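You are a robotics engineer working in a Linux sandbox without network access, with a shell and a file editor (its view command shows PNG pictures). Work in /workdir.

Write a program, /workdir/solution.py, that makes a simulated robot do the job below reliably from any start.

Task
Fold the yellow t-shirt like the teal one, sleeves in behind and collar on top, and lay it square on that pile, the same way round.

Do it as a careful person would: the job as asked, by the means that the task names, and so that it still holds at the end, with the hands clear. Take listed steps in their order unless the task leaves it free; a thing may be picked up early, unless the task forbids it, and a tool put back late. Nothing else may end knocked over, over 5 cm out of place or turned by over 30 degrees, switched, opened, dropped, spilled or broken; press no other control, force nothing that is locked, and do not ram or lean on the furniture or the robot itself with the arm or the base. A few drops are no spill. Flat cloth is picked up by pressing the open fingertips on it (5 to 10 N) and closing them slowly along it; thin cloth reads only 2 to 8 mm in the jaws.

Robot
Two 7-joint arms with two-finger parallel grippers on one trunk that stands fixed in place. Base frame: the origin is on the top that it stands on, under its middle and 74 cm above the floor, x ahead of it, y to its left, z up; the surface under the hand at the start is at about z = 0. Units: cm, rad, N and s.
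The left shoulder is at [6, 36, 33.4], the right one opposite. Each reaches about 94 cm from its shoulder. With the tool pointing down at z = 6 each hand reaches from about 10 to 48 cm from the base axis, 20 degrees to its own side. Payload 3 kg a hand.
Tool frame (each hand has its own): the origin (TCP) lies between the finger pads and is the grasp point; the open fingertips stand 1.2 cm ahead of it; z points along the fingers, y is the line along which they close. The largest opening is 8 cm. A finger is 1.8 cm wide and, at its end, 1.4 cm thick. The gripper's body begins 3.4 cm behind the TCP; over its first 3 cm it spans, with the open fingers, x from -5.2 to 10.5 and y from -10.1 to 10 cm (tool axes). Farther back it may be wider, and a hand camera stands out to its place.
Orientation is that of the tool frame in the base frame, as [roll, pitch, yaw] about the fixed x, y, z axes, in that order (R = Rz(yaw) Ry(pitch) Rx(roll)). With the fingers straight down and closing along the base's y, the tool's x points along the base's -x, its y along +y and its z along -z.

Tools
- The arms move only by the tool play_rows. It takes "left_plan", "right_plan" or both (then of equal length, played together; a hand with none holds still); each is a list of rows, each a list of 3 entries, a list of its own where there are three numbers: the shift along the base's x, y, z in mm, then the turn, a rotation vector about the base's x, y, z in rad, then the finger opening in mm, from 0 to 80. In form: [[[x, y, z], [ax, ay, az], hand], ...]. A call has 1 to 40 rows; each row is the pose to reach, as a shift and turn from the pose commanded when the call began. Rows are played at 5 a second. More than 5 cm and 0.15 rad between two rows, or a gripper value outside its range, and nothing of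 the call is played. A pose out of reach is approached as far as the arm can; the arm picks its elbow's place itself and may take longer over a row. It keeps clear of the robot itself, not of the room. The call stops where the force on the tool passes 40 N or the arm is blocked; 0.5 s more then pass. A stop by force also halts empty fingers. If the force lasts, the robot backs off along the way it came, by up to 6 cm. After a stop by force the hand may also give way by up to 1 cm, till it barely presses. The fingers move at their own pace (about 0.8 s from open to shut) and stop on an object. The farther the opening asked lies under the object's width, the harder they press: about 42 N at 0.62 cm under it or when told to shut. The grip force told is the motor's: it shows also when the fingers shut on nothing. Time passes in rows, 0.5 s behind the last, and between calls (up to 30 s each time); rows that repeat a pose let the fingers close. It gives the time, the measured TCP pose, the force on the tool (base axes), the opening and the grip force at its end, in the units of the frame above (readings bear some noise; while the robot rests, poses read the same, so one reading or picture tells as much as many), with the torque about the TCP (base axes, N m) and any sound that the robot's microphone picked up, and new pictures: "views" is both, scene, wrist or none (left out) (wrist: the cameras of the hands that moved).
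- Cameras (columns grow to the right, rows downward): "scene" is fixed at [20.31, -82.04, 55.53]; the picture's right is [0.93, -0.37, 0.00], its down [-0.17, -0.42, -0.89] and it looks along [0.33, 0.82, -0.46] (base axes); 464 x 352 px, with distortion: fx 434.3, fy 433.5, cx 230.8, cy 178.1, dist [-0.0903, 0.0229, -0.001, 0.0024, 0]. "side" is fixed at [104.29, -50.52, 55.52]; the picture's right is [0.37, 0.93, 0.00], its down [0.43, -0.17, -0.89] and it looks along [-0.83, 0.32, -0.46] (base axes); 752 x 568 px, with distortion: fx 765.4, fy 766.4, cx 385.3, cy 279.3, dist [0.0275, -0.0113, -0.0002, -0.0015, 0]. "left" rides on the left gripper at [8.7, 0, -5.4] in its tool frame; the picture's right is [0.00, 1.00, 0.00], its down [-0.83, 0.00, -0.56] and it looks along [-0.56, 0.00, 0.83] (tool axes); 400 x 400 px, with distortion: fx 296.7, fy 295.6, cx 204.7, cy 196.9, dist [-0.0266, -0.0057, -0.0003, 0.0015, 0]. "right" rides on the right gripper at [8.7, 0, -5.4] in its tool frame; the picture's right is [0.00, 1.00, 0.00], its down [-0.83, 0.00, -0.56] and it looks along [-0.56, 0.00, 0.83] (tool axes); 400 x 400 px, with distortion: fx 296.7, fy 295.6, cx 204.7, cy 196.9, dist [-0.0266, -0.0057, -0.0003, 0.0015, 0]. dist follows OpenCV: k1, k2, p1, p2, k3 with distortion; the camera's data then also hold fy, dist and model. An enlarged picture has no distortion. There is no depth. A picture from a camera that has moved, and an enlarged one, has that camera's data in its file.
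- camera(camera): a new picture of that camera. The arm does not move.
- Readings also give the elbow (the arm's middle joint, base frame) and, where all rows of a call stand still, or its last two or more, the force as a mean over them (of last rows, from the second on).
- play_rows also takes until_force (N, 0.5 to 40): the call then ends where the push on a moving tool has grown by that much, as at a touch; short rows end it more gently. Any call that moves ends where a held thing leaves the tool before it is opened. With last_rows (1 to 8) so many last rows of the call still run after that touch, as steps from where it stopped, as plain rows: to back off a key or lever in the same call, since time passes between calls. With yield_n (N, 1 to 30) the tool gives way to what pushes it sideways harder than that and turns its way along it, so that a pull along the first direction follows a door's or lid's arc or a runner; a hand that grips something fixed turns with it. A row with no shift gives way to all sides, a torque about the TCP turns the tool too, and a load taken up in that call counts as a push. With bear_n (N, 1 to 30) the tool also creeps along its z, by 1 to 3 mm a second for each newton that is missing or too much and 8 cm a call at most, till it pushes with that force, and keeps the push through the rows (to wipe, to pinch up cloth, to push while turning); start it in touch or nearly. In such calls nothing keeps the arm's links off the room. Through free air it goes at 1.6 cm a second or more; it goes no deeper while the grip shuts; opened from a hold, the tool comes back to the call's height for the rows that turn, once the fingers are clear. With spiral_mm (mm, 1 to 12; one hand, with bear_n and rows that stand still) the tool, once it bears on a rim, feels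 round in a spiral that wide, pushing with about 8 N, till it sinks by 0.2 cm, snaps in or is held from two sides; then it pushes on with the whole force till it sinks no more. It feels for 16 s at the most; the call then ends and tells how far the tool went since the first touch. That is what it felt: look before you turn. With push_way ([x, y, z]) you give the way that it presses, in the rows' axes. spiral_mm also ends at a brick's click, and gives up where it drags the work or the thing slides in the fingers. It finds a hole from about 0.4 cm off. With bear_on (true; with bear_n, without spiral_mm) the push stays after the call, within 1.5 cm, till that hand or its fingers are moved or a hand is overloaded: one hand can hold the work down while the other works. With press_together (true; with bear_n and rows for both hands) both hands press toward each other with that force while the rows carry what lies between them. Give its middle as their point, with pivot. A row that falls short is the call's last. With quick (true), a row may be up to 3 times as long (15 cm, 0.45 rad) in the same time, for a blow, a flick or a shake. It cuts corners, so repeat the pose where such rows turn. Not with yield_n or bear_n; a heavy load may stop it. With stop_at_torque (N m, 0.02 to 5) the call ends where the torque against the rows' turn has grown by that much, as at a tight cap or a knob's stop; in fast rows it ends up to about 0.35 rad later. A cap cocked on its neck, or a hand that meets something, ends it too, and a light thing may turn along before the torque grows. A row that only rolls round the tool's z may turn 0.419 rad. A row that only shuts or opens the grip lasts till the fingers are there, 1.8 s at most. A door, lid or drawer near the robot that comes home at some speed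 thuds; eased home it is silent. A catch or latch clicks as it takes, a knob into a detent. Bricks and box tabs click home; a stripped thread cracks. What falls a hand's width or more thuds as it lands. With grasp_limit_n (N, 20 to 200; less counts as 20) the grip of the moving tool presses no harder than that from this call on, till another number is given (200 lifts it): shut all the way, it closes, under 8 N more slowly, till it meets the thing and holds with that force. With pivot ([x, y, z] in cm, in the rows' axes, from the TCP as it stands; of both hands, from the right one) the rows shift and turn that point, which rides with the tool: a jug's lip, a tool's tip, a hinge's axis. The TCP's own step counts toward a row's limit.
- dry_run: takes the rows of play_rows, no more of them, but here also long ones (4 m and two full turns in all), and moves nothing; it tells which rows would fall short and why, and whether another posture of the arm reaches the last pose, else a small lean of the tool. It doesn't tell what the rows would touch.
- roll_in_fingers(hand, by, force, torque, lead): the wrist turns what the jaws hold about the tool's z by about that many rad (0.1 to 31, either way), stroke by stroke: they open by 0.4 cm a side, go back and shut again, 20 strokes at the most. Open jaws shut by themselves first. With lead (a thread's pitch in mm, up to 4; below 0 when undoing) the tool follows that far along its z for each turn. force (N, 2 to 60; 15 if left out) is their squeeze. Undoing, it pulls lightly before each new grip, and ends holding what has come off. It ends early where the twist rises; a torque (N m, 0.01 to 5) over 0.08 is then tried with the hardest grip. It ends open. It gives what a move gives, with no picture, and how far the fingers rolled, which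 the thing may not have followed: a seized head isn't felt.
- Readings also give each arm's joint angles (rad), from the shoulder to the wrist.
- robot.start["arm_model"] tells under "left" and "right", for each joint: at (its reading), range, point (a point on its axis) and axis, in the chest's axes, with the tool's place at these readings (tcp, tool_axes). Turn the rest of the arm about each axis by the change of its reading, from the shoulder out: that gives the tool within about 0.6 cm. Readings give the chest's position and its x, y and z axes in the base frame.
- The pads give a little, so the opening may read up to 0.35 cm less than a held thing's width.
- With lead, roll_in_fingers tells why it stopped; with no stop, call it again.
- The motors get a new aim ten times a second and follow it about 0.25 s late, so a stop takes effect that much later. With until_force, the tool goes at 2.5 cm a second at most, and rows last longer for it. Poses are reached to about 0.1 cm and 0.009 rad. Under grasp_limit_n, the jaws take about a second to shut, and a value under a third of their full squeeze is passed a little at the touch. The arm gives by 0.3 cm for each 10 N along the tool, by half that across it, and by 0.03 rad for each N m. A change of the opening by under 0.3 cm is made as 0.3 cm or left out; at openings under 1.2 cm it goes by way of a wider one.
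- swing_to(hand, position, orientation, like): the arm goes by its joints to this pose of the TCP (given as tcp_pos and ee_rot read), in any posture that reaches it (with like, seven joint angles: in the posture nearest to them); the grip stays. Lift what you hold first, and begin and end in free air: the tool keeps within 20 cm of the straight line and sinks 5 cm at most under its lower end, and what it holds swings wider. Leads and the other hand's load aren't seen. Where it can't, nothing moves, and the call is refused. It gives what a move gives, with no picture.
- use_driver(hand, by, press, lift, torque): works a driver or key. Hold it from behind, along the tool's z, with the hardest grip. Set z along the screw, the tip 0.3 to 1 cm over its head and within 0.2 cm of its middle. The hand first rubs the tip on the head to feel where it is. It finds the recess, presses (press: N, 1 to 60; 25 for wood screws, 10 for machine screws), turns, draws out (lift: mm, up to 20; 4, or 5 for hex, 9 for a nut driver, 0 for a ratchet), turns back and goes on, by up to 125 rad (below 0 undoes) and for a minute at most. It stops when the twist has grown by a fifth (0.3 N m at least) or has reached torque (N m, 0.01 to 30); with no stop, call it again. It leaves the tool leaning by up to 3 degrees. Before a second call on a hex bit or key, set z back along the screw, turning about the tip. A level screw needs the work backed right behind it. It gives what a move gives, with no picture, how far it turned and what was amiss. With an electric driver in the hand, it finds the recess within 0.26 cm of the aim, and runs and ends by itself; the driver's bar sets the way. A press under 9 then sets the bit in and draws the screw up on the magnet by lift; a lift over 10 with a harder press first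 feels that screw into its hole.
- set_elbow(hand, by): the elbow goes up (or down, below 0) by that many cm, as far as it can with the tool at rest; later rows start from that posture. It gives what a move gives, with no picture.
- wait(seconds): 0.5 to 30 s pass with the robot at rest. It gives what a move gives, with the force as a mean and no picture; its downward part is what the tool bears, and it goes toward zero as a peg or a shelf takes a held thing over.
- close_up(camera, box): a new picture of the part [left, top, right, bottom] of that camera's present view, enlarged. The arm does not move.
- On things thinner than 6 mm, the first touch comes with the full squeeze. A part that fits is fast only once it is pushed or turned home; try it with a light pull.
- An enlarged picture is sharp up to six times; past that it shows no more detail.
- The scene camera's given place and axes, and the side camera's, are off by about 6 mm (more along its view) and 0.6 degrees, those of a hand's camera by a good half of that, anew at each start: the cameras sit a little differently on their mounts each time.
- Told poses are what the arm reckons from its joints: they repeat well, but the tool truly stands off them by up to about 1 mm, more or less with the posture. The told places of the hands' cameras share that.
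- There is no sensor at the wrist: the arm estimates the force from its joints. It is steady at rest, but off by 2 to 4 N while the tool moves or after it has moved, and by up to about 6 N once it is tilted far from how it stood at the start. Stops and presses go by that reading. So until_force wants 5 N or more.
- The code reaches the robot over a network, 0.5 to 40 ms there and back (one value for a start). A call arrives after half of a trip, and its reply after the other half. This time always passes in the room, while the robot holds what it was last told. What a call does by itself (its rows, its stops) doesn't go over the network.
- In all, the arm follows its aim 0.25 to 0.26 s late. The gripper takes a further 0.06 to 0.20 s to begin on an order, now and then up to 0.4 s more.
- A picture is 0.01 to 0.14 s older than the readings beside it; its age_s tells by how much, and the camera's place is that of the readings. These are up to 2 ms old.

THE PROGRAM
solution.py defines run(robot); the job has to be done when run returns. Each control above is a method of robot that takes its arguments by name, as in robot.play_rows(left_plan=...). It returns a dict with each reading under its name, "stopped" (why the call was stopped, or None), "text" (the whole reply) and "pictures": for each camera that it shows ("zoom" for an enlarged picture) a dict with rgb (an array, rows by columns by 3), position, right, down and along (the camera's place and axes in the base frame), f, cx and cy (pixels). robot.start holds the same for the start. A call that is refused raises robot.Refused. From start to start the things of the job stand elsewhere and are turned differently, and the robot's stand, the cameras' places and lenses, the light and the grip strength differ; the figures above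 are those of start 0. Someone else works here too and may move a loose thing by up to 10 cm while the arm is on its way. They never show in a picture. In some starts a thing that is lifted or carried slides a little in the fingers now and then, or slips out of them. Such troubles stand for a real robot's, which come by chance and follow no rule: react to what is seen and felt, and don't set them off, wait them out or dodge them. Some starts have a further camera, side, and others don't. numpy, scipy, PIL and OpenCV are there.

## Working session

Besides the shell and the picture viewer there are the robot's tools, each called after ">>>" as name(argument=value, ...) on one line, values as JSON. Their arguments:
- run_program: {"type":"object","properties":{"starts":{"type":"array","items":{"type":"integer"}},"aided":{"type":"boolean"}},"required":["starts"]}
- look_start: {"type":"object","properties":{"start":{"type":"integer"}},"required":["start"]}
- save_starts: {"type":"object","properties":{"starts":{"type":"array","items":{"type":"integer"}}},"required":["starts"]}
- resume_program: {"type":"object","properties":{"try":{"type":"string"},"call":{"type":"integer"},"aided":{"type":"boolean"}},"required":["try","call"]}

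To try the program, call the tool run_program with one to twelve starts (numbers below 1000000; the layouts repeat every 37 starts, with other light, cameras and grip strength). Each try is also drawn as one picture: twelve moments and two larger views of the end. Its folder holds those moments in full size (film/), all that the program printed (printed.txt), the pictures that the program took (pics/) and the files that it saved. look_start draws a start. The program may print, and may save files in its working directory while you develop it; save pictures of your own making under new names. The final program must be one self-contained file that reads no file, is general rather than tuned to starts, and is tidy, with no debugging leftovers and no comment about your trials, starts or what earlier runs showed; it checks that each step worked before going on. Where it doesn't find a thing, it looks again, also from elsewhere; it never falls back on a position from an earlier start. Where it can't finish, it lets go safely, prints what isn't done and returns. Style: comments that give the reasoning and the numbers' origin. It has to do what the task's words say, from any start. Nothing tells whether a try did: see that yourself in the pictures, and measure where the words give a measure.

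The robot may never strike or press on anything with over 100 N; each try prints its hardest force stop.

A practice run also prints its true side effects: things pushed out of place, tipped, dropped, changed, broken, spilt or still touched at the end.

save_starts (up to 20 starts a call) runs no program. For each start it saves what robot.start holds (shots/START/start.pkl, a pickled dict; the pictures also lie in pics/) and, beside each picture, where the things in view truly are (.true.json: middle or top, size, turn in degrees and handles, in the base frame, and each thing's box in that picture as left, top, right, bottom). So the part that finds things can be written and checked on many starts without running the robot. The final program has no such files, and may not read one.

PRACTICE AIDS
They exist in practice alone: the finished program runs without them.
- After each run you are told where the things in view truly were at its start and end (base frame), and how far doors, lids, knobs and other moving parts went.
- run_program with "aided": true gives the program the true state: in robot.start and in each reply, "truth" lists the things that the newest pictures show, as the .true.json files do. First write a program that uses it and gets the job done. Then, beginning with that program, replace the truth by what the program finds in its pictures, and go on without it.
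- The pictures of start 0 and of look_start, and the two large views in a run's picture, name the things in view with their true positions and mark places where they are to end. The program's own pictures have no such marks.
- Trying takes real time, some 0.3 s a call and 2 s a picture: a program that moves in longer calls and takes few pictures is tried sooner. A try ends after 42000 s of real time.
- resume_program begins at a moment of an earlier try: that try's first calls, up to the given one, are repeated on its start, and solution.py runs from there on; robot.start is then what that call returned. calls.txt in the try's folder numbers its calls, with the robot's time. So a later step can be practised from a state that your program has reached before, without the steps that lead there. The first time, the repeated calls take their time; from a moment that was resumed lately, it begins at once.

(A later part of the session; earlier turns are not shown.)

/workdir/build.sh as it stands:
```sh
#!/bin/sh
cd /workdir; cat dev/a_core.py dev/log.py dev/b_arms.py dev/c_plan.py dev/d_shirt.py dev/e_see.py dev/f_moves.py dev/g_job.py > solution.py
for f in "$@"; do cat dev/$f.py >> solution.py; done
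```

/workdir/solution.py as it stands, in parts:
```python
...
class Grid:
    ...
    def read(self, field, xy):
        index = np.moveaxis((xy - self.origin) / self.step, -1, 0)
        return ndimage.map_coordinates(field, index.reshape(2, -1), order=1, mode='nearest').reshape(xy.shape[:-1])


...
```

```bash
cd /workdir && cat dev/g_job.py
```

```text
Option = collections.namedtuple('Option', 'grips pinches tracks site cost')


class Job(Worker):
    def __init__(self, robot):
        super().__init__(robot)
        self.stage, self.centre, self.heading, self.berth = 'open', None, 0.0, None
        self.home = self.waiting = None
        self.known_sites, self.lays, self.tried = {}, [], collections.Counter()
        self.shakes, self.landings = [], 0

    def sites(self, kind, hand):
        if (kind, hand) not in self.known_sites:
            if kind == 'side':
                lays = side_lays(hand, self.room)
            elif kind in ('shoulders', 'hem'):
                lays = end_lays(hand, kind, {(h, site.frame.sign): site for h in HANDS for site in self.sites('side', h)[::-1]})
            else:
                lays = dict(cone=cone_lays, wide=wide_lays)[kind](hand)
            self.known_sites[kind, hand] = find_sites(self.room, lays, dict(cone=10, side=50).get(kind, 20))
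            LOG('sites', kind, hand, [round(float(s.total), 1) for s in self.known_sites[kind, hand][:3]])
        return self.known_sites[kind, hand]

    def survey(self):
        for x, y, z in ((33, 24, 72), (24, 36, 70), (42, 24, 64)):
            self.swing({h: camera_pose(np.array([x, y * SIDE[h], z]), [x + 7, y * SIDE[h]]) for h in HANDS})
            pics = [self.picture(h) for h in HANDS]
            LOG.truth(LOG.last, 'SURVEY')
            if not self.room:
                for k, h in enumerate(HANDS):
                    gains = colour_gains(pics[k], np.pad(patch(range(16), SIDE[h] * np.arange(9, 23)), ((0, 0), (0, 1))))
                    pics[k], self.gains[h] = balanced(pics[k], gains), gains * self.gains[h]
                LOG('gains', *self.gains.values())
                flaw, pile = min((find_pile([pic], (35, 28 * SIDE[h])) for h, pic in zip(HANDS, pics)), key=lambda f: f[0])
                if flaw > 0.6:
                    continue
                self.room, self.home, self.waiting = Room(*find_table(pics), pile), pile, pile
                LOG('room', flaw, self.room.edges, pile.origin, round(np.degrees(pile.angle)))
            shape = max((Shape(pics, (35, y), self.cloth_height) for y in (-20, 25)), key=lambda s: s.area)
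            if shape.area > 100:
                self.centre = shape.points.mean(0)
                return shape
        raise Lost('the yellow shirt was not found' if self.room else 'the pile was not found')

    def make_room(self, shape):
        rated = []
        for room in waiting_rooms(self.room):
            if room is self.room or shape.inside(way_of(self.home, room.pile)).max() < 0:
                room.docks = find_docks(room, self.home)
                cost = min([site.total for h in HANDS for site in find_sites(room, side_lays(h, room), 12)] + [99])
                LOG('waiting', self.home.local(room.pile.origin), cost)
                rated.append((cost + 0.4 * (room is not self.room), room))
                if cost < 2.5:
                    break
        room = min(rated, key=lambda r: r[0])[1]
        self.room.docks, self.waiting = room.docks, room.pile
        self.move_bare_pile(self.waiting)

    def cloth_height(self, xy):
        return self.room.height(xy) + dict(strip=1.0, packet=1.7, landed=1.5, home=1.5).get(self.stage, 0.5)

    def see_shirt(self):
        for _ in range(2):
            pics = (self.watch_pile if self.stage == 'home' else self.look)(self.centre)
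            LOG.truth(LOG.last, 'LOOK ' + self.stage)
            if self.stage not in ('landed', 'home'):
                known = self.room.pile
                if self.see_pile(pics, known) and length(self.room.pile.origin - known.origin) > 3:
                    self.known_sites = {}
            shape = Shape(pics, self.centre, self.cloth_height)
            if shape.area < 100:
                return self.survey()
            before, self.centre = self.centre, shape.points.mean(0)
            if length(self.centre - before) < 15:
                break
        LOG('area', round(shape.area), 'print', shape.printed)
        return shape

    def inset(self, usual):
        return usual + 0.4 * min(self.empty_pinches, 3)

    def carry_plan(self, grips, pinches, tracks, cost, note, twist_cost):
        tracks = carried(grips, tracks)
        cost += 0.3 * worry(self.room.off_robot(swept({h: track[1:5] for h, track in tracks.items()})).min())
        cost += 0.003 * length(tracks['left'][4] - tracks['left'][1])
        return Plan(self.room, facing(tracks), pinches, cost, note, twist_cost=twist_cost)

    def lay_plans(self, options):
        options = [o for o in options if direction(o.grips['left'] - o.grips['right'])[1] > -0.75
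                   and min(self.room.footing(o.grips[h][:2]) for h in o.pinches) > 0.7]
        options.sort(key=lambda o: o.site.total + o.cost + min(reach_cost(o.grips) / 2, 5))
        return [self.carry_plan(grips, pinches, {h: self.room.over_pile(site.frame(track)) for h, track in tracks.items()}, site.cost + cost, site, 0.4)
                for grips, pinches, tracks, site, cost in options[:30]]

    def shake_out(self, shape, spot, heading, part):
        plans = []
        for holder in self.holding or HANDS:
            sleeve_hand = OTHER[holder] if part == 'hem' else holder
            later = min([site.total for site in self.sites('wide', sleeve_hand)] + [20])
            for site in self.sites('cone', holder)[:6]:
                high, low = site.frame(site.lay.tracks[holder][:2])
                middle = [middle_yaw(holder, xy) for xy in (spot, high)]
                h0, h1 = middle + wrap(np.array([heading, site.frame.angle + np.pi]) - middle)
                track = [(*spot, h0), (*(spot + 0.15 * (high - spot))[:2], max(24, spot[2]), h0), (*(spot + high)[:2] / 2, 50, (h0 + h1) / 2),
                         (*high[:2], 55, h1), (*low, h1)]
                plans.append(Plan(self.room, {holder: track}, {} if self.holding else {holder: AT_TIP}, site.cost + 0.5 * later, (site.frame, sleeve_hand),
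                                  (0,) if self.holding else TWISTS[:5] + (np.pi,)))
        stops, (frame, sleeve_hand) = self.take(shape, plans)
        self.stage, self.centre = 'open', frame([0, 15])
        self.shakes = [part] if self.lays else self.shakes + [part]
        self.lays, self.landings, self.tried = [], 0, collections.Counter()
        self.move(*stops)

        holder, = self.holding
        held = self.arms.now(holder)[:3]
        shape = Shape(self.watch(OTHER[holder], frame([0, 6]), 40), frame([0, 6]), self.cloth_height)
        LOG.truth(LOG.last, 'WATCH cone')
        points = shape.grid.xy[shape.depth > self.inset(1.0)]
        points = points[(length(points - frame([0, 4])) < 20) & (self.room.footing(points) > 1)]
        if not len(points):
            raise Setback('the trailing tip is out of reach')
        grips = {holder: held, OTHER[holder]: self.room.spot(points[length(points - held[:2]).argmax()])}
        stops, site = self.take(shape, self.lay_plans(Option(grips, {OTHER[holder]: AT_SEAM}, site.lay.tracks, site, 0) for site in self.sites('wide', sleeve_hand)))
        LOG('WIDE', site.frame.origin, round(np.degrees(site.frame.angle)), site.frame.sign, 'sleeve hand', sleeve_hand, 'laycost', site.lay.cost)
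        self.centre = site.frame([0, -15])
        self.carry_and_lay(stops, feel=2.0)

    def shoulder_grip(self, shape, top, x):
        return self.room.spot(top([x, np.clip(shape.extent(top, 1, [x], 1)[0], -5.5, -1) - self.inset(1.3)]))

    def lay_on_side(self, shape, tops, corners):
        options = []
        for flaw, collar, hem in find_flat_sides(shape, corners) if shape.area > 1150 and shape.printed > 15 else ():
            grips = self.shoulder_grip(shape, collar, GRIP_LINE), self.room.spot(hem([GRIP_LINE + 0.6, -43 + self.inset(1.4)]))
            chord = length((grips[0] - grips[1])[:2])
            LOG('  side', collar.sign, 'flaw', flaw, 'chord', chord, 'inside', shape.inside(grips[0][:2]))
            if shape.inside(grips[0][:2]) > 0.8 and (flaw < 0.33 and abs(chord - 37.3) < 1.3 or 'hem' in self.lays):
                flaw += 0.25 * all(top.sign != collar.sign for _, top in tops)
                options += [Option(pair(hand, *grips), {hand: AT_SEAM, OTHER[hand]: AT_OPEN_HEM}, pair(hand, *side_tracks(site.lay.drag, chord + STRETCH)), site, 2 * flaw)
                            for hand in HANDS for site in self.sites('side', hand) if site.frame.sign != collar.sign]
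        stops, site = self.take(shape, self.lay_plans(options))
        self.berth, self.centre, self.stage = site.frame, site.frame([-3, -20]), 'side'
        self.lays.append('side')
        LOG('SIDE berth', site.frame([0, -21.5]), round(np.degrees(site.frame.angle)), site.frame.sign, 'drag', site.lay.drag, 'last True')
        self.carry_and_lay(stops)

    def end_options(self, kind, grips, span, up):
        for hand, flips in itertools.product(HANDS, (False, True)):
            for site in self.sites(kind, hand):
                yield Option(pair(hand, *grips[::-1 if flips else 1]), dict.fromkeys(HANDS, AT_SEAM),
                             pair(hand, *end_tracks(kind, (span + STRETCH) / 2, site.lay.drag)), site, 3 * (up == flips))

    def lay_by_end(self, shape, kind, options, feel):
        stops, site = self.take(shape, self.lay_plans(options))
        self.centre = site.frame([0, -21])
        self.lays.append(kind)
        LOG('END LAY', kind, self.centre, round(np.degrees(site.frame.angle)), 'drag', site.lay.drag)
        self.carry_and_lay(stops, feel)

    def lay_by_hem(self, shape, tops, corners):
        options, up = [], shape.printed > 15
        for a, b in itertools.permutations(corners, 2) if self.lays[-1:] != ['hem'] or not up else ():
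            frame = Frame(b.apex, bearing(a.apex - b.apex) + np.pi / 2)
            if 27.5 < length(a.apex - b.apex) < 35 and all(frame.axes[1] @ sum(c.edges) > 0.7 and abs(c.edges @ frame.axes[0]).max() > 0.92 for c in (a, b)):
                grips = [self.room.spot(c.apex + self.inset(1.3) * sum(c.edges)) for c in (a, b)]
                options += self.end_options('hem', grips, 2 * (HALF_OUTLINE[10, 0] - self.inset(1.3)), up)
        self.lay_by_end(shape, 'hem', options, 0.8)

    def lay_by_shoulders(self, shape, tops, corners):
        options = []
        for _, top in tops[:1] if self.lays[-1:] != ['shoulders'] else ():
            top = Frame(top.origin, top.angle)
            xs = np.arange(11, 7, -0.5)
            seam = np.interp(xs, *HALF_OUTLINE[:8].T)
            flat = [xs[(shape.inside(top(np.c_[way * (xs + 1), seam - 1.8])) > 0.3) & (shape.extent(top, 1, way * xs, 1) < seam + 2.5)] * way for way in (1, -1)]
            LOG('  shoulders', [x[:1] for x in flat], 'up', face_up(shape, top))
            if all(len(x) for x in flat):
                grips = [self.shoulder_grip(shape, top, x[0]) for x in flat]
                options += self.end_options('shoulders', grips, length((grips[0] - grips[1])[:2]), face_up(shape, top))
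        self.lay_by_end(shape, 'shoulders', options, 0)

    def open_out(self, shape):
        tops = find_tops(shape)
        corners = [c for c in shape.corners() if c.flaw < 0.8 and shape.area > 480 and all(length(c.apex - top(CUFF)) > 11 for _, top in tops)]
        LOG('tops', [(round(f, 2), t.sign) for f, t in tops], 'corners', [(round(float(c.flaw), 2), c.apex.round(1).tolist()) for c in shape.corners()[:4]])
        for lay in (self.lay_on_side, self.lay_by_hem, self.lay_by_shoulders) if len(self.lays) < 4 and 'side' not in self.lays else ():
            attempt = lay.__name__, len(self.lays)
            if self.tried[attempt] < 3:
                self.tried[attempt] += 1
                try:
                    return lay(shape, tops, corners)
                except NoWay as why:
                    LOG('NoWay', lay.__name__, why)
        lobes = shape.lobes()
        if not self.shakes:
            lobes = sorted((lobe for lobe in lobes[1:] if lobe[0] > 0.8 * lobes[1][0]), key=lambda lobe: length(lobe[1] - lobes[0][1])) + lobes
        grips = [(top(CUFF), bearing(top([0, -25]) - top(CUFF)), 'cuff') for flaw, top in tops if flaw < 0.37]
        grips += [(c.apex + self.inset(1.3) * sum(c.edges), bearing(sum(c.edges)), 'hem') for c in corners]
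        grips += [(spot + self.inset(0) * unit(heading), heading, f'lobe {k}') for k, (_, spot, heading) in enumerate(lobes)]
        grips = [grip for grip in grips if self.room.footing(grip[0]) > 1.2]
        grips.sort(key=lambda grip: self.shakes[1:][-3:].count(grip[2]))
        skip = self.tried['shake'] // 2 % max(len(grips), 1)
        self.tried['shake'] += 1
        for spot, heading, part in (grips[skip:] + grips[:skip])[:4]:
            try:
                LOG('CONE', spot, part, part == 'hem')
                return self.shake_out(shape, self.room.spot(spot), heading, part)
            except NoWay:
                if self.holding:
                    raise
        raise Setback('no part of the shirt is in reach')

    def fold(self, shape, tracks, pinch, speed):
        stops, _ = self.take(shape, [Plan(self.room, facing(pair(hand, *tracks)), dict.fromkeys(HANDS, pinch), twist_cost=0.3) for hand in HANDS])
        self.move(*at_speed(stops, speed))
        self.release(HANDS)

    def fold_far_side(self, shape):
        far = [top for flaw, top in find_tops(shape) if top.sign != self.berth.sign and flaw < 0.45]
        if not far or face_up(shape, far[0]):
            return False
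        flaw, frame = fit(shape, FLAT_SIDE, far[0])
        near = -shape.extent(frame, 0, np.arange(-39, -5, 3), -1)
        bottom = shape.extent(frame, 1, np.arange(-6, 14, 3), -1)
        cuff = shape.tip(far[0](CUFF), frame.axes[0] + 0.25 * frame.axes[1], 3.5, self.room, self.inset(0.9))
        hem = shape.tip(frame(HEM_CORNER), frame.axes[0] - frame.axes[1], 6, self.room, self.inset(1.0))
        side = shape.extent(frame, 0, np.arange(-39, -20, 3), 1)
        worst = max(abs(near - FOLD).max(), abs(bottom + 43.3).max(), abs(side - 16.5).max())
        LOG('half-laid flaw', flaw, 'worst', worst, 'near', near.round(1), 'bottom', bottom.round(1), 'far', side.round(1))
        if cuff is None or hem is None or worst > 1.7:
            return False
        tracks = []
        for spot, edge, end_z in ((cuff, near[-4:].mean(), 3.5), (hem, near[:4].mean(), 3.0)):
            (x, y), z = frame.local(spot), self.room.spot(spot)[2]
            fold = FOLD + 0.7 + 0.6 * (FOLD - edge)
            tracks.append(frame(arc((x, y), (2 * fold - x - 0.5 * (z - 1.5), y), z, end_z)))
        self.fold(shape, tracks, AT_SEAM, 14)
        self.stage, self.centre, self.heading = 'strip', frame([0, -21]), frame.angle
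        return True

    def fold_in_half(self, shape):
        frame = squared(shape, self.heading)
        frame = Frame(frame([0, shape.extent(frame, 1, [0], 1)[0] + 1.3]), frame.angle)
        flaw, collar = fit(shape, COLLAR, frame)
        edges = np.array([way * shape.extent(frame, 0, np.arange(-40, -5, 3), way) for way in (1, -1)])
        bottom = shape.extent(frame, 1, (1, -1) * (edges[:, 0] - 1.8), -1)
        LOG('strip collar', flaw, frame.local(collar.origin), wrap(collar.angle - frame.angle), 'edges', edges.round(1), 'bottom', bottom)
        if flaw > 0.4 or abs(frame.local(collar.origin)[0]) > 2 or abs(edges - FOLD).max() > 2.5 or abs(bottom + 43).max() > 4:
            return False
        tracks = []
        for way, edge, y in zip((1, -1), edges[:, 0], bottom + self.inset(1.1)):
            track = arc((way * (edge - self.inset(0.8)), y), (way * (edges[:, 0].mean() - 0.8), -50.3 - y), 1.5, 4.2)
            tracks.append(frame(track + np.outer([0, 1, 1, 1, 0.6], [way * SPREAD, 0, 0])))
        self.fold(shape, tracks, AT_STRIP, 16)
        self.stage, self.centre = 'packet', frame([0, -11])
        return True

    def measure_packet(self, shape):
        frame = squared(shape, self.heading)
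        local = frame.local(shape.outline)
        size = np.ptp(local, axis=0)
        frame = Frame(frame([0, local[:, 1].min() + size[1] / 2]), frame.angle)
        ys = np.linspace(2.5 - size[1] / 2, size[1] / 2 - 4.5, 7)
        LOG('packet size', size, 'right', shape.extent(frame, 0, ys, 1).round(1), 'left', shape.extent(frame, 0, ys, -1).round(1),
            'fold', shape.extent(frame, 1, np.arange(-7.5, 8, 2.5), -1).round(1), 'top', shape.extent(frame, 1, np.arange(-7.5, 8, 2.5), 1).round(1))
        return frame, size

    def land(self, shape, frame, size, flips):
        y = shape.extent(frame, 1, [-6.5, 6.5], -1).mean() + self.inset(1.3)
        ways = np.array([1, -1] if flips else [-1, 1])
        xs = np.array([shape.extent(frame, 0, [y + 1], way)[0] - way * self.inset(1.0) for way in ways])
        grips = pair(corner_hand(self.room), *(self.room.spot(frame([x, y])) for x in xs))
        tracks = landing(self.room, (xs + ways * SPREAD / 2) * ways * [-1, 1], size[1] / 2 - y - (0 if flips else 2))
        stops, _ = self.take(shape, [self.carry_plan(grips, dict.fromkeys(HANDS, AT_PACKET), tracks, 0, None, 0.5)])
        LOG('TRANSFER flips', flips)
        self.stage, self.centre, self.heading = 'landed', self.room.pile.origin, self.room.pile.angle
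        self.landings += 1
        self.carry_and_lay(stops, speeds=(17, 14, 10), wipe=-3 * VARIANT['peel'] * self.room.pile.axes[1])

    def transfer(self, shape):
        frame, size = self.measure_packet(shape)
        if abs(size - 2 * PILE_HALF).max() > 3.5:
            return False
        dock = self.room.docks[docking_costs(self.room, shape.outline).argmin()][1]
        if not self.tried['docking'] and length(self.room.pile.origin - dock.origin) > 3.5:
            self.tried['docking'] += 1
            self.move_bare_pile(dock)
        else:
            self.land(shape, frame, size, flips=True)
        return True

    def misplacement(self, shape):
        frame, size = self.measure_packet(shape)
        both = Shape(shape.pics, frame.origin, PILE_TOP + 0.5, lambda rgb: is_teal(rgb) | is_shirt(rgb))
        pile = Frame(frame.origin, self.room.pile.angle)
        own, whole = (np.percentile(pile.local(s.outline), (2, 98), axis=0) for s in (shape, both))
        pile = Frame(pile(whole.sum(0) - own.mean(0)), pile.angle)
        off = abs(np.percentile(pile.local(shape.outline), (1, 99), axis=0) - [-PILE_HALF, PILE_HALF]).max()
        ys = np.linspace(2.5 - size[1] / 2, size[1] / 2 - 3, 9)
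        sides = np.array([way * shape.extent(frame, 0, ys, way) for way in (1, -1)])
        jut = (sides.max(1) - np.median(sides, 1)).max()
        LOG('LANDED pile shift', self.room.pile.local(pile.origin), 'offset', pile.local(frame.origin), 'turn', np.degrees(wrap(frame.angle - pile.angle)), 'off', off, 'jut', jut)
        self.room.pile = pile
        return frame, size, max(off / 2.5, jut / 1.5, abs(size - 2 * PILE_HALF).max() / 2.5)

    def check_landing(self, shape):
        frame, size, fault = self.misplacement(shape)
        if fault > 3 or not face_up(shape, Frame(frame([0, size[1] / 2]), frame.angle)):
            return False
        if fault < 0.85 + 0.05 * self.landings:
            self.stage = 'home'
            return self.bring_home(shape)
        if self.landings >= 3:
            return False
        self.land(shape, frame, size, flips=False)
        return True

    def bring_home(self, shape):
        if self.tried['push']:
            self.fault = self.misplacement(shape)[2]
        if length(self.room.pile.origin - self.home.origin) < 2.5:
            self.stage = 'done'
        else:
            self.tried['push'] += 1
            self.push_pile(self.home, loaded=True)
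            self.centre = self.room.pile.origin
        return True

    def recover(self):
        self.holding = {h for h in self.holding if self.arms.width(h) > 0.08}
        high = [h for h in self.holding if self.arms.now(h)[2] > 16]
        keeper = max(high, key=lambda h: self.room.free(self.arms.now(h)[:2]), default=None)
        self.release([h for h in HANDS if h != keeper and (self.arms.grip[h] < 50 or self.arms.now(h)[2] < 12)])
        if keeper:
            now = self.arms.now(keeper)
            self.shake_out(None, now[:3], now[3], 'held')

    def step(self, shape):
        steps = dict(side=self.fold_far_side, strip=self.fold_in_half, packet=self.transfer, landed=self.check_landing, home=self.bring_home)
        if self.stage != 'open':
            self.tried[self.stage, len(self.lays)] += 1
            if self.tried[self.stage, len(self.lays)] < 7 and steps[self.stage](shape):
                return
        if self.stage == 'home' or self.arms.reading['time_s'] > TIME['open']:
            raise Lost('out of tries')
        self.stage = 'open'
        if length(self.room.pile.origin - self.waiting.origin) > 9 and self.tried['clearing'] < 2:
            self.tried['clearing'] += 1
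            return self.push_pile(self.waiting, loaded=True)
        self.open_out(shape)

    def run(self):
        shape, setbacks = self.survey(), 0
        while self.stage != 'done' and self.arms.reading['time_s'] < TIME.get(self.stage, 999) and setbacks < 12:
            try:
                if shape is None:
                    self.recover()
                elif not self.room.docks:
                    self.make_room(shape)
                    if self.waiting is self.home:
                        continue
                else:
                    self.step(shape)
                shape = self.stage == 'done' or self.see_shirt()
            except Setback as why:
                LOG('SETBACK', why)
                setbacks, shape = setbacks + 1, None
        LOG('END', self.stage)
        self.release(list(self.holding))
```

```bash
cd /workdir && for n in 4 6 10 13 14 17 18 19 20 22 23 30; do echo "== $n"; grep -E '^docks|^waiting|^sites side|plan cost|SETBACK|END' tmp/mock/x_start$n/log.txt | sed -E 's/tries.*//' | tr '\n' ';' | cut -c1-700; echo; done; ./build.sh x14; python -c "import ast;ast.parse(open('solution.py').read())"; tail -3 solution.py
```

```text
== 4
docks [(4.0, [0.0, 9.0]), (4.2, [-0.0, 17.0]), (4.3, [-0.0, 13.0]), (4.6, [-0.0, 21.0])];waiting [0.0, 0.0] 1.07;plan cost 0.1 extra 0.06 ;plan cost 0.35 extra 0.1 ;sites side left [1.0, 1.1, 1.1];sites side right [1.7, 2.0, 2.0];plan cost 1.13 extra 0.93 ;END LAY shoulders [30.27, -11.0] 150 drag 7;plan cost 1.33 extra 1.25 ;plan cost 0.0 extra 0.0 ;plan cost 0.24 extra 0.0 ;plan cost 1.8 extra 0.59 ;plan cost 1.33 extra 0.07 ;plan cost 2.06 extra 0.08 ;plan cost 0.53 extra 0.22 ;END done;

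== 6
docks [(0.1, [0.0, 0.0]), (0.7, [-3.0, 0.0]), (0.7, [3.0, -0.0]), (0.7, [-6.0, -0.0])];waiting [0.0, 0.0] 5.22;docks [(0.6, [0.0, 0.0]), (1.1, [-18.0, 0.0]), (1.1, [-24.0, -0.0]), (1.1, [-15.0, -0.0])];waiting [-48.0, -0.0] 6.78;docks [(0.2, [0.0, 0.0]), (0.7, [3.0, -0.0]), (0.8, [-3.0, 0.0]), (0.8, [6.0, 0.0])];waiting [9.0, -0.0] 3.78;plan cost 0.0 extra 0.0 ;plan cost 0.08 extra 0.07 ;plan cost 0.22 extra 0.17 ;sites side left [2.9, 3.6, 3.8];sites side right [2.5, 2.6, 3.7];plan cost 1.2 extra 0.99 ;END LAY hem [34.47, 18.71] 220 drag 7;plan cost 2.86 extra 2.6 ;plan cost 0.32 extra 0.0 ;plan cost 0.29 extra 0.0 ;plan cost 0.0 extra 0.0 ;plan cost 0.69 extra 0.13 ;plan cost 0.31 extra 0.

== 10
docks [(0.1, [0.0, 0.0]), (0.7, [-3.0, 0.0]), (0.7, [3.0, -0.0]), (0.7, [-6.0, -0.0])];waiting [0.0, 0.0] 9.26;docks [(0.5, [0.0, 0.0]), (1.0, [-12.0, 0.0]), (1.0, [-15.0, -0.0]), (1.0, [-6.0, -0.0])];waiting [-39.0, 0.0] 3.64;docks [(0.3, [0.0, 0.0]), (0.8, [3.0, -0.0]), (0.8, [6.0, 0.0]), (0.8, [9.0, -0.0])];waiting [18.0, -0.0] 3.1;plan cost 0.0 extra 0.0 ;plan cost 0.27 extra 0.08 ;plan cost 0.23 extra 0.15 ;sites side left [2.7, 3.1, 3.4];sites side right [2.4, 2.5, 2.6];plan cost 1.88 extra 1.75 ;END LAY shoulders [35.53, 19.29] 40 drag 3;plan cost 3.03 extra 2.63 ;plan cost 0.35 extra 0.0 ;plan cost 0.04 extra 0.0 ;plan cost 1.08 extra 0.13 ;plan cost 77.99 extra 0.09 ;plan cost 0.62 

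== 13
docks [(0.1, [0.0, 0.0]), (0.6, [-3.0, -0.0]), (0.6, [3.0, 0.0]), (0.7, [-6.0, -0.0])];waiting [0.0, 0.0] 5.95;docks [(0.6, [0.0, 0.0]), (1.1, [-6.0, -0.0]), (1.1, [-3.0, -0.0]), (1.1, [-9.0, -0.0])];waiting [-30.0, -0.0] 4.52;docks [(0.2, [0.0, 0.0]), (0.7, [3.0, 0.0]), (0.7, [6.0, 0.0]), (0.7, [9.0, 0.0])];waiting [15.0, 0.0] 5.46;plan cost 0.0 extra 0.0 ;plan cost 0.33 extra 0.24 ;plan cost 0.64 extra 0.57 ;sites side left [6.1, 6.4, 6.6];sites side right [3.4, 4.5, 4.6];plan cost 1.38 extra 0.95 ;END LAY shoulders [34.47, 19.29] 140 drag 11;plan cost 3.98 extra 3.43 ;plan cost 0.62 extra 0.0 ;plan cost 0.5 extra 0.0 ;plan cost 0.25 extra 0.0 ;plan cost 0.3 extra 0.09 ;plan cost 0.17 extr

== 14
docks [(2.6, [0.0, 17.0]), (2.9, [0.0, 13.0]), (3.2, [0.0, 21.0]), (11.8, [0.0, 9.0])];waiting [0.0, 0.0] 1.19;plan cost 0.05 extra 0.05 ;plan cost 0.17 extra 0.11 ;sites side left [0.9, 1.0, 1.1];sites side right [1.4, 1.5, 1.7];plan cost 1.25 extra 1.2 ;END LAY shoulders [41.73, -15.0] 330 drag 7;plan cost 1.77 extra 1.5 ;plan cost 0.09 extra 0.0 ;plan cost 0.18 extra 0.0 ;plan cost 1.59 extra 0.83 ;plan cost 0.24 extra 0.09 ;plan cost 0.52 extra 0.08 ;plan cost 0.53 extra 0.22 ;END done;

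== 17
docks [(4.6, [0.0, 21.0]), (4.8, [0.0, 17.0]), (5.4, [0.0, 13.0]), (11.6, [0.0, 9.0])];waiting [0.0, 0.0] 0.97;plan cost 0.08 extra 0.07 ;plan cost 0.27 extra 0.09 ;sites side left [1.0, 1.1, 1.1];sites side right [1.6, 1.9, 1.9];plan cost 1.09 extra 0.7 ;END LAY shoulders [28.27, -9.0] 150 drag 11;plan cost 1.27 extra 1.16 ;plan cost 0.01 extra 0.0 ;plan cost 0.18 extra 0.0 ;plan cost 8.19 extra 0.95 ;plan cost 0.63 extra 0.07 ;plan cost 0.41 extra 0.09 ;plan cost 0.53 extra 0.22 ;END done;

== 18
docks [(4.6, [0.0, 21.0]), (4.8, [-0.0, 17.0]), (5.1, [0.0, 13.0]), (11.9, [-0.0, 9.0])];waiting [0.0, 0.0] 1.11;plan cost 0.07 extra 0.07 ;plan cost 0.2 extra 0.14 ;sites side left [1.1, 1.2, 1.3];sites side right [2.1, 2.2, 2.3];plan cost 0.75 extra 0.43 ;END LAY hem [31.88, -8.68] 340 drag 11;plan cost 1.51 extra 1.41 ;plan cost 0.05 extra 0.0 ;plan cost 0.02 extra 0.0 ;plan cost 11.64 extra 0.95 ;plan cost 0.24 extra 0.06 ;plan cost 0.39 extra 0.08 ;plan cost 0.53 extra 0.22 ;END done;

== 19
docks [(3.6, [0.0, 9.0]), (3.6, [-0.0, 17.0]), (3.8, [-0.0, 13.0]), (4.6, [0.0, 21.0])];waiting [0.0, 0.0] 0.98;plan cost 0.05 extra 0.05 ;plan cost 0.17 extra 0.11 ;sites side left [0.9, 1.0, 1.0];sites side right [1.5, 1.6, 1.8];plan cost 0.97 extra 0.58 ;END LAY shoulders [28.27, -9.0] 150 drag 11;plan cost 1.28 extra 1.17 ;plan cost 0.0 extra 0.0 ;plan cost 0.24 extra 0.0 ;plan cost 1.67 extra 0.59 ;plan cost 1.3 extra 0.07 ;plan cost 2.2 extra 0.08 ;plan cost 0.53 extra 0.22 ;END done;

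== 20
docks [(4.6, [0.0, 21.0]), (4.7, [0.0, 17.0]), (5.3, [-0.0, 13.0]), (6.1, [0.0, 9.0])];waiting [0.0, 0.0] 1.26;plan cost 0.03 extra 0.03 ;plan cost 0.14 extra 0.1 ;sites side left [1.1, 1.1, 1.1];sites side right [1.8, 2.0, 2.1];plan cost 1.32 extra 1.28 ;END LAY shoulders [43.73, -19.0] 330 drag 11;plan cost 1.52 extra 1.22 ;plan cost 0.11 extra 0.0 ;plan cost 0.02 extra 0.0 ;plan cost 5.69 extra 0.95 ;plan cost 0.24 extra 0.07 ;plan cost 0.4 extra 0.09 ;plan cost 0.53 extra 0.22 ;END done;

== 22
docks [(3.8, [-0.0, 9.0]), (3.9, [-0.0, 17.0]), (4.1, [0.0, 13.0]), (4.6, [-0.0, 21.0])];waiting [0.0, 0.0] 0.95;plan cost 0.06 extra 0.06 ;plan cost 0.18 extra 0.12 ;sites side left [0.9, 1.0, 1.0];sites side right [1.4, 1.6, 1.9];plan cost 1.24 extra 1.14 ;END LAY shoulders [45.53, -17.29] 320 drag 11;plan cost 1.76 extra 1.29 ;plan cost 0.1 extra 0.0 ;plan cost 0.26 extra 0.0 ;plan cost 1.83 extra 0.59 ;plan cost 1.16 extra 0.09 ;plan cost 1.81 extra 0.08 ;plan cost 0.53 extra 0.22 ;END done;

== 23
docks [(0.1, [0.0, 0.0]), (0.6, [-3.0, 0.0]), (0.7, [3.0, 0.0]), (0.7, [-6.0, 0.0])];waiting [0.0, 0.0] 3.89;docks [(0.5, [0.0, 0.0]), (1.0, [-9.0, 0.0]), (1.0, [-6.0, 0.0]), (1.0, [-3.0, 0.0])];waiting [-36.0, -0.0] 2.43;plan cost 0.0 extra 0.0 ;plan cost 0.06 extra 0.05 ;plan cost 0.2 extra 0.15 ;sites side left [2.5, 2.6, 2.7];sites side right [2.9, 3.2, 3.3];plan cost 1.03 extra 0.82 ;END LAY shoulders [42.71, 25.53] 130 drag 11;plan cost 3.12 extra 2.73 ;plan cost 0.05 extra 0.0 ;plan cost 0.81 extra 0.0 ;plan cost 0.08 extra 0.0 ;plan cost 0.86 extra 0.06 ;plan cost 0.18 extra 0.09 ;plan cost 0.58 extra 0.22 ;END done;

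== 30
docks [(3.2, [-0.0, 21.0]), (3.3, [0.0, 17.0]), (11.6, [-0.0, 13.0]), (24.6, [0.0, 9.0])];waiting [0.0, 0.0] 2.04;plan cost 0.08 extra 0.08 ;plan cost 0.21 extra 0.11 ;sites side left [1.5, 1.7, 1.9];sites side right [4.2, 4.2, 5.0];plan cost 1.24 extra 0.89 ;END LAY hem [38.47, -22.71] 140 drag 11;plan cost 2.06 extra 1.55 ;plan cost 0.38 extra 0.0 ;plan cost 0.07 extra 0.0 ;plan cost 2.04 extra 0.95 ;plan cost 0.22 extra 0.07 ;plan cost 0.53 extra 0.08 ;plan cost 0.53 extra 0.22 ;END done;



STARTS = [41, 43, 47, 50, 51, 54, 55, 56, 57, 59, 60, 67]
```

```bash
cd /workdir && grep -v -E '^m[0-9]|^     \||TEAL|PICS|TRUTH|still|flat\?|^sites' tmp/mock/x_start10/log.txt | cut -c1-220 | tail -40
```

```text
   pile inf None
area 1496 print 39.44
tops [(0.09, 1), (0.1, -1)] corners [(0.2, [29.2, -7.4]), (0.23, [8.2, 17.6]), (0.73, [59.3, 6.0]), (0.81, [26.8, 45.2])]
  side 1.0 flaw 0.07 chord 37.48 inside 1.34
  side -1.0 flaw 0.06 chord 37.53 inside 1.17
plan cost 3.03 extra 2.63 tries 0 swings 1
SIDE berth [40.0, 10.0] 40 1 drag 4 last True
   pile 0.58 ([-0.1, 0.2], np.float64(-0.5))
area 1135 print 0.0
half-laid flaw 0.08 worst 0.36 near [9.1, 9.1, 9.1, 9.1, 9.1, 9.1, 9.2, 9.1, 9.2, 9.1, 9.2, 9.2] bottom [-43.0, -42.9, -43.0, -43.1, -43.2, -43.1, -43.2] far [16.3, 16.3, 16.4, 16.5, 16.4, 16.3, 16.4]
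plan cost 0.35 extra 0.0 tries 0 swings 1
   pile 0.54 ([-0.1, 0.1], np.float64(-0.0))
area 753 print 0.0
strip collar 0.06 [0.14, -0.45] -0.0 edges [[9.1, 9.1, 9.0, 9.1, 9.0, 8.9, 9.0, 8.9, 9.0, 9.0, 9.0, 9.0], [9.0, 9.1, 9.1, 8.9, 8.9, 9.0, 8.9, 9.0, 8.9, 9.0, 8.9, 9.0]] bottom [-42.73, -42.55]
plan cost 0.04 extra 0.0 tries 0 swings 1
   pile 0.07 ([0.0, -0.0], np.float64(0.1))
area 368 print 0.0
packet size [17.97, 21.85] right [8.5, 8.7, 8.7, 8.9, 8.8, 8.8, 9.1] left [-8.5, -8.7, -8.7, -8.9, -8.9, -8.8, -8.8] fold [-10.2, -10.5, -10.8, -11.0, -10.8, -10.6, -10.2] top [9.7, 11.0, 10.5, 10.5, 10.5, 10.9, 9.7]
VARIANT {'land': 'shelf', 'peel': True}
plan cost 1.08 extra 0.13 tries 0 swings 1
TRANSFER flips True
area 366 print 44.19
no scene 'scene'
no side 'side'
packet size [17.78, 22.4] right [8.1, 8.6, 8.7, 8.8, 8.7, 8.8, 8.9] left [-8.3, -8.5, -8.6, -8.7, -8.7, -8.8, -8.9] fold [-9.8, -10.1, -10.6, -11.2, -10.4, -10.2, -9.5] top [10.2, 11.1, 10.9, 10.8, 11.0, 11.2, 10.0]
LANDED pile shift [0.31, -0.04] offset [-0.63, -0.54] turn -0.44 off 1.17 jut 0.18
VARIANT {'land': 'shelf', 'peel': True}
plan cost 77.99 extra 0.09 tries 0 swings 1
TRANSFER flips False
area 365 print 44.56
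no scene 'scene'
no side 'side'
packet size [17.77, 21.83] right [8.4, 8.6, 8.7, 8.7, 8.7, 8.8, 8.9] left [-8.4, -8.6, -8.7, -8.7, -8.8, -8.8, -8.9] fold [-10.1, -10.4, -10.7, -10.8, -10.7, -10.3, -9.8] top [9.9, 11.0, 10.6, 10.5, 10.7, 10.8, 9.7]
LANDED pile shift [0.38, -0.17] offset [-0.7, -0.09] turn -0.3 off 1.27 jut 0.27
plan cost 0.62 extra 0.22 tries 0 swings 1
PUSH left [-18.76, 0.04] lean 0.45 yaw -1.57 at [10.69, 0.0]
area 369 print 0.0
packet size [18.21, 22.13] right [8.5, 8.7, 8.9, 8.9, 8.8, 8.9, 8.9] left [-8.4, -8.6, -8.7, -8.9, -9.0, -8.9, -9.1] fold [-10.0, -10.3, -10.6, -11.2, -10.7, -10.3, -10.0] top [9.8, 11.1, 10.7, 10.6, 10.5, 11.0, 9.6]
LANDED pile shift [-0.02, -0.13] offset [0.04, -0.22] turn 0.07 off 0.66 jut 0.39
END done
```

```bash
cd /workdir && rm -rf dev_x14 && cp -r dev dev_x14 && grep -c "class Air\|virtual" solution.py
```

```text
0
```

>>> run_program(starts=[41,43,47,50,51,54,55,56,57,59,60,67], aided=true)

```text
start 41: the program ran to its end; ended at 781 s after 507 calls; force stops 0; side effects: none; picture: runs/027_start41/film.png
truly, at the start (base frame, cm): yellow t-shirt middle [37.7, -17.4, 2.8], its own corners (two of the hem, then the upper outer ends) [[32.4, -21.1, 0.2], [40.9, -24.4, 0.2], [44.9, -23.8, 0.1], [28.6, -15.6, 0.1]], the middle of its top edge [45.6, -11.0, 0.2], 21% lying open; folded teal t-shirt middle [26.1, -46.5, 3.1], turned -44.0 degrees; folded white t-shirt middle [25.8, -46.4, 1.0], turned -47.0 degrees
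truly, at the end (base frame, cm): yellow t-shirt middle [36.2, -16.1, 0.8], its own corners (two of the hem, then the upper outer ends) [[45.0, -35.8, 1.0], [45.8, -13.4, 1.4], [11.1, -8.3, 0.9], [57.5, -9.8, 0.2]], the middle of its top edge [33.1, -0.4, 0.6], 62% lying open

start 43: the program ran to its end; ended at 193 s after 92 calls; force stops 1, the hardest at 40 N; side effects: child tee on the floor; child pile was pushed out of place; picture: runs/027_start43/film.png
truly, at the start (base frame, cm): yellow t-shirt middle [32.5, 49.1, 2.8], its own corners (two of the hem, then the upper outer ends) [[36.4, 43.9, 0.2], [39.4, 52.6, 0.2], [38.6, 56.6, 0.1], [31.0, 39.9, 0.1]], the middle of its top edge [25.8, 56.8, 0.2], 20% lying open; folded teal t-shirt middle [58.5, 31.6, 3.1], turned 48.0 degrees; folded white t-shirt middle [58.2, 31.2, 1.0], turned 45.0 degrees
truly, at the end (base frame, cm): yellow t-shirt middle [32.7, -18.7, -71.6], its own corners (two of the hem, then the upper outer ends) [[33.3, -15.1, -66.6], [27.4, -30.9, -72.5], [37.1, -18.9, -73.9], [43.4, -21.4, -73.9]], the middle of its top edge [26.5, -9.4, -73.7], 22% lying open

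start 47: the program ran to its end; ended at 502 s after 291 calls; force stops 0; side effects: child pile was pushed out of place; picture: runs/027_start47/film.png
truly, at the start (base frame, cm): yellow t-shirt middle [36.5, 50.5, 2.8], its own corners (two of the hem, then the upper outer ends) [[37.0, 44.0, 0.2], [44.2, 49.7, 0.2], [45.7, 53.5, 0.1], [30.3, 43.5, 0.1]], the middle of its top edge [35.0, 60.5, 0.2], 20% lying open; folded teal t-shirt middle [52.2, 26.6, 3.1], turned 55.0 degrees; folded white t-shirt middle [51.6, 25.9, 1.0], turned 53.0 degrees
truly, at the end (base frame, cm): yellow t-shirt middle [32.2, 30.7, 0.7], its own corners (two of the hem, then the upper outer ends) [[30.0, 57.9, 0.7], [43.9, 30.8, 0.7], [13.2, 11.5, 0.6], [53.7, 35.5, 1.4]], the middle of its top edge [37.4, 15.7, 0.2], 60% lying open

start 50: the program ran to its end; ended at 727 s after 396 calls; force stops 1, the hardest at 40 N; side effects: child pile was pushed out of place; picture: runs/027_start50/film.png
truly, at the start (base frame, cm): yellow t-shirt middle [30.2, 34.6, 2.8], its own corners (two of the hem, then the upper outer ends) [[33.5, 29.0, 0.2], [37.5, 37.3, 0.2], [37.1, 41.3, 0.1], [27.7, 25.6, 0.1]], the middle of its top edge [24.4, 42.9, 0.2], 21% lying open; folded teal t-shirt middle [45.7, 11.0, 3.1], turned 49.0 degrees; folded white t-shirt middle [45.3, 10.6, 1.0], turned 47.0 degrees
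truly, at the end (base frame, cm): yellow t-shirt middle [49.5, 26.8, 0.7], its own corners (two of the hem, then the upper outer ends) [[31.2, 39.2, 1.9], [35.1, 43.6, 1.9], [55.4, 15.8, 0.9], [61.0, 25.8, 2.0]], the middle of its top edge [63.0, 12.7, 0.2], 51% lying open; leaflet middle [27.8, 37.4, -19.2], turned 135.0 degrees; folded teal t-shirt middle [27.6, -13.0, 3.1], turned 51.0 degrees

start 51: the program ran to its end; ended at 644 s after 409 calls; force stops 1, the hardest at 40 N; side effects: none; picture: runs/027_start51/film.png
truly, at the start (base frame, cm): yellow t-shirt middle [44.5, -19.6, 2.8], its own corners (two of the hem, then the upper outer ends) [[38.1, -21.2, 0.2], [44.9, -27.4, 0.2], [48.9, -28.2, 0.1], [36.6, -14.6, 0.1]], the middle of its top edge [54.2, -16.5, 0.2], 20% lying open; folded teal t-shirt middle [28.8, -48.5, 3.1], turned -42.0 degrees; folded white t-shirt middle [28.5, -48.2, 1.0], turned -45.0 degrees
truly, at the end (base frame, cm): yellow t-shirt middle [37.9, -20.3, 0.9], its own corners (two of the hem, then the upper outer ends) [[12.5, -11.8, 1.7], [36.1, -3.6, 0.2], [55.5, -30.2, 0.3], [39.7, -8.2, 1.2]], the middle of its top edge [53.2, -28.7, 0.3], 49% lying open

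start 54: the program ran to its end; ended at 346 s after 167 calls; force stops 0; side effects: none; picture: runs/027_start54/film.png
truly, at the start (base frame, cm): yellow t-shirt middle [42.2, -18.7, 2.8], its own corners (two of the hem, then the upper outer ends) [[36.7, -22.2, 0.2], [45.1, -25.9, 0.2], [49.1, -25.4, 0.1], [33.1, -16.5, 0.1]], the middle of its top edge [50.3, -12.6, 0.2], 21% lying open; folded teal t-shirt middle [25.7, -44.5, 3.1], turned -42.0 degrees; folded white t-shirt middle [25.4, -44.3, 1.0], turned -45.0 degrees
truly, at the end (base frame, cm): yellow t-shirt middle [46.0, -28.6, 2.4], its own corners (two of the hem, then the upper outer ends) [[40.1, -34.9, 0.2], [41.2, -35.3, 1.3], [42.0, -27.8, 2.1], [45.5, -31.8, 3.5]], the middle of its top edge [47.2, -36.8, 0.9], 19% lying open; folded teal t-shirt middle [25.7, -44.5, 3.1], turned -42.0 degrees; folded white t-shirt middle [25.4, -44.3, 1.0], turned -45.0 degrees

start 55: the program ran to its end; ended at 981 s after 792 calls; force stops 4, the hardest at 40 N; side effects: child pile was pushed out of place; picture: runs/027_start55/film.png
truly, at the start (base frame, cm): yellow t-shirt middle [39.7, -16.6, 2.8], its own corners (two of the hem, then the upper outer ends) [[33.2, -17.7, 0.2], [39.5, -24.3, 0.2], [43.4, -25.5, 0.1], [32.2, -11.0, 0.1]], the middle of its top edge [49.6, -14.2, 0.2], 20% lying open; folded teal t-shirt middle [25.7, -44.0, 3.1], turned -43.0 degrees; folded white t-shirt middle [25.3, -43.8, 1.0], turned -45.0 degrees
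truly, at the end (base frame, cm): yellow t-shirt middle [32.9, -30.8, 5.3], its own corners (two of the hem, then the upper outer ends) [[27.6, -18.0, 5.1], [42.3, -23.4, 4.7], [27.1, -25.6, 5.1], [38.0, -30.0, 5.6]], the middle of its top edge [39.6, -21.5, 4.3], 29% lying open

start 56: the program ran to its end; ended at 793 s after 535 calls; force stops 0; side effects: none; picture: runs/027_start56/film.png
truly, at the start (base frame, cm): yellow t-shirt middle [45.4, -22.0, 2.8], its own corners (two of the hem, then the upper outer ends) [[38.9, -23.0, 0.2], [45.1, -29.8, 0.2], [49.0, -31.0, 0.1], [38.0, -16.4, 0.1]], the middle of its top edge [55.3, -19.7, 0.2], 21% lying open; folded teal t-shirt middle [27.0, -46.5, 3.1], turned -45.0 degrees; folded white t-shirt middle [26.7, -46.4, 1.0], turned -47.0 degrees
truly, at the end (base frame, cm): yellow t-shirt middle [38.5, -21.4, 0.9], its own corners (two of the hem, then the upper outer ends) [[39.5, -3.2, 0.2], [11.6, -15.4, 1.0], [42.7, -26.7, 3.0], [49.6, -35.1, 1.5]], the middle of its top edge [55.0, -25.9, 0.2], 53% lying open

start 57: the program ran to its end; ended at 749 s after 477 calls; force stops 1, the hardest at 40 N; side effects: none; picture: runs/027_start57/film.png
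truly, at the start (base frame, cm): yellow t-shirt middle [50.2, -25.8, 2.8], its own corners (two of the hem, then the upper outer ends) [[43.8, -27.1, 0.2], [50.4, -33.5, 0.2], [54.4, -34.5, 0.1], [42.5, -20.5, 0.1]], the middle of its top edge [60.0, -22.9, 0.2], 20% lying open; folded teal t-shirt middle [25.9, -45.5, 3.1], turned -45.0 degrees; folded white t-shirt middle [25.6, -45.4, 1.0], turned -48.0 degrees
truly, at the end (base frame, cm): yellow t-shirt middle [23.9, -45.5, 4.9], its own corners (two of the hem, then the upper outer ends) [[20.9, -35.8, 4.4], [31.0, -51.7, 5.2], [36.6, -38.3, 4.5], [29.2, -39.7, 4.7]], the middle of its top edge [25.5, -30.8, 4.1], 37% lying open; folded teal t-shirt middle [25.6, -44.5, 3.1], turned -38.0 degrees

start 59: the program ran to its end; ended at 459 s after 395 calls; force stops 1, the hardest at 40 N; side effects: child pile was pushed out of place; picture: runs/027_start59/film.png
truly, at the start (base frame, cm): yellow t-shirt middle [46.7, -26.9, 2.8], its own corners (two of the hem, then the upper outer ends) [[42.3, -31.9, 0.2], [51.5, -33.0, 0.2], [55.2, -31.4, 0.1], [37.3, -27.4, 0.1]], the middle of its top edge [52.8, -18.8, 0.2], 21% lying open; folded teal t-shirt middle [26.9, -45.7, 3.1], turned -43.0 degrees; folded white t-shirt middle [26.5, -45.6, 1.0], turned -46.0 degrees
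truly, at the end (base frame, cm): yellow t-shirt middle [30.4, -39.1, 5.3], its own corners (two of the hem, then the upper outer ends) [[29.2, -25.7, 0.2], [41.8, -37.9, 5.1], [27.8, -35.6, 4.7], [34.0, -37.6, 5.4]], the middle of its top edge [38.5, -30.5, 4.3], 29% lying open

start 60: the program ran to its end; ended at 840 s after 449 calls; force stops 1, the hardest at 40 N; side effects: child pile was pushed out of place; picture: runs/027_start60/film.png
truly, at the start (base frame, cm): yellow t-shirt middle [33.4, 34.7, 2.8], its own corners (two of the hem, then the upper outer ends) [[36.4, 28.9, 0.2], [40.8, 37.0, 0.2], [40.7, 41.0, 0.1], [30.4, 25.9, 0.1]], the middle of its top edge [28.0, 43.4, 0.2], 20% lying open; folded teal t-shirt middle [49.2, 17.6, 3.1], turned 52.0 degrees; folded white t-shirt middle [48.7, 17.1, 1.0], turned 49.0 degrees
truly, at the end (base frame, cm): yellow t-shirt middle [32.5, 21.3, 0.7], its own corners (two of the hem, then the upper outer ends) [[8.8, 16.0, 0.9], [31.5, 9.7, 0.2], [40.2, 37.6, 3.3], [40.0, 0.9, 0.1]], the middle of its top edge [49.4, 24.7, 0.2], 61% lying open

start 67: the program ran to its end; ended at 651 s after 426 calls; force stops 0; side effects: none; picture: runs/027_start67/film.png
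truly, at the start (base frame, cm): yellow t-shirt middle [39.8, -28.3, 2.8], its own corners (two of the hem, then the upper outer ends) [[35.6, -33.3, 0.2], [44.8, -34.3, 0.2], [48.5, -32.6, 0.1], [30.5, -29.0, 0.1]], the middle of its top edge [45.7, -20.0, 0.2], 21% lying open; folded teal t-shirt middle [24.3, -51.0, 3.1], turned -47.0 degrees; folded white t-shirt middle [24.1, -51.0, 1.0], turned -50.0 degrees
truly, at the end (base frame, cm): yellow t-shirt middle [34.9, -20.7, 0.9], its own corners (two of the hem, then the upper outer ends) [[42.6, -19.4, 0.2], [45.1, -42.3, 2.9], [56.9, -13.6, 1.0], [8.8, -14.1, 1.0]], the middle of its top edge [32.6, -4.1, 0.2], 64% lying open
```

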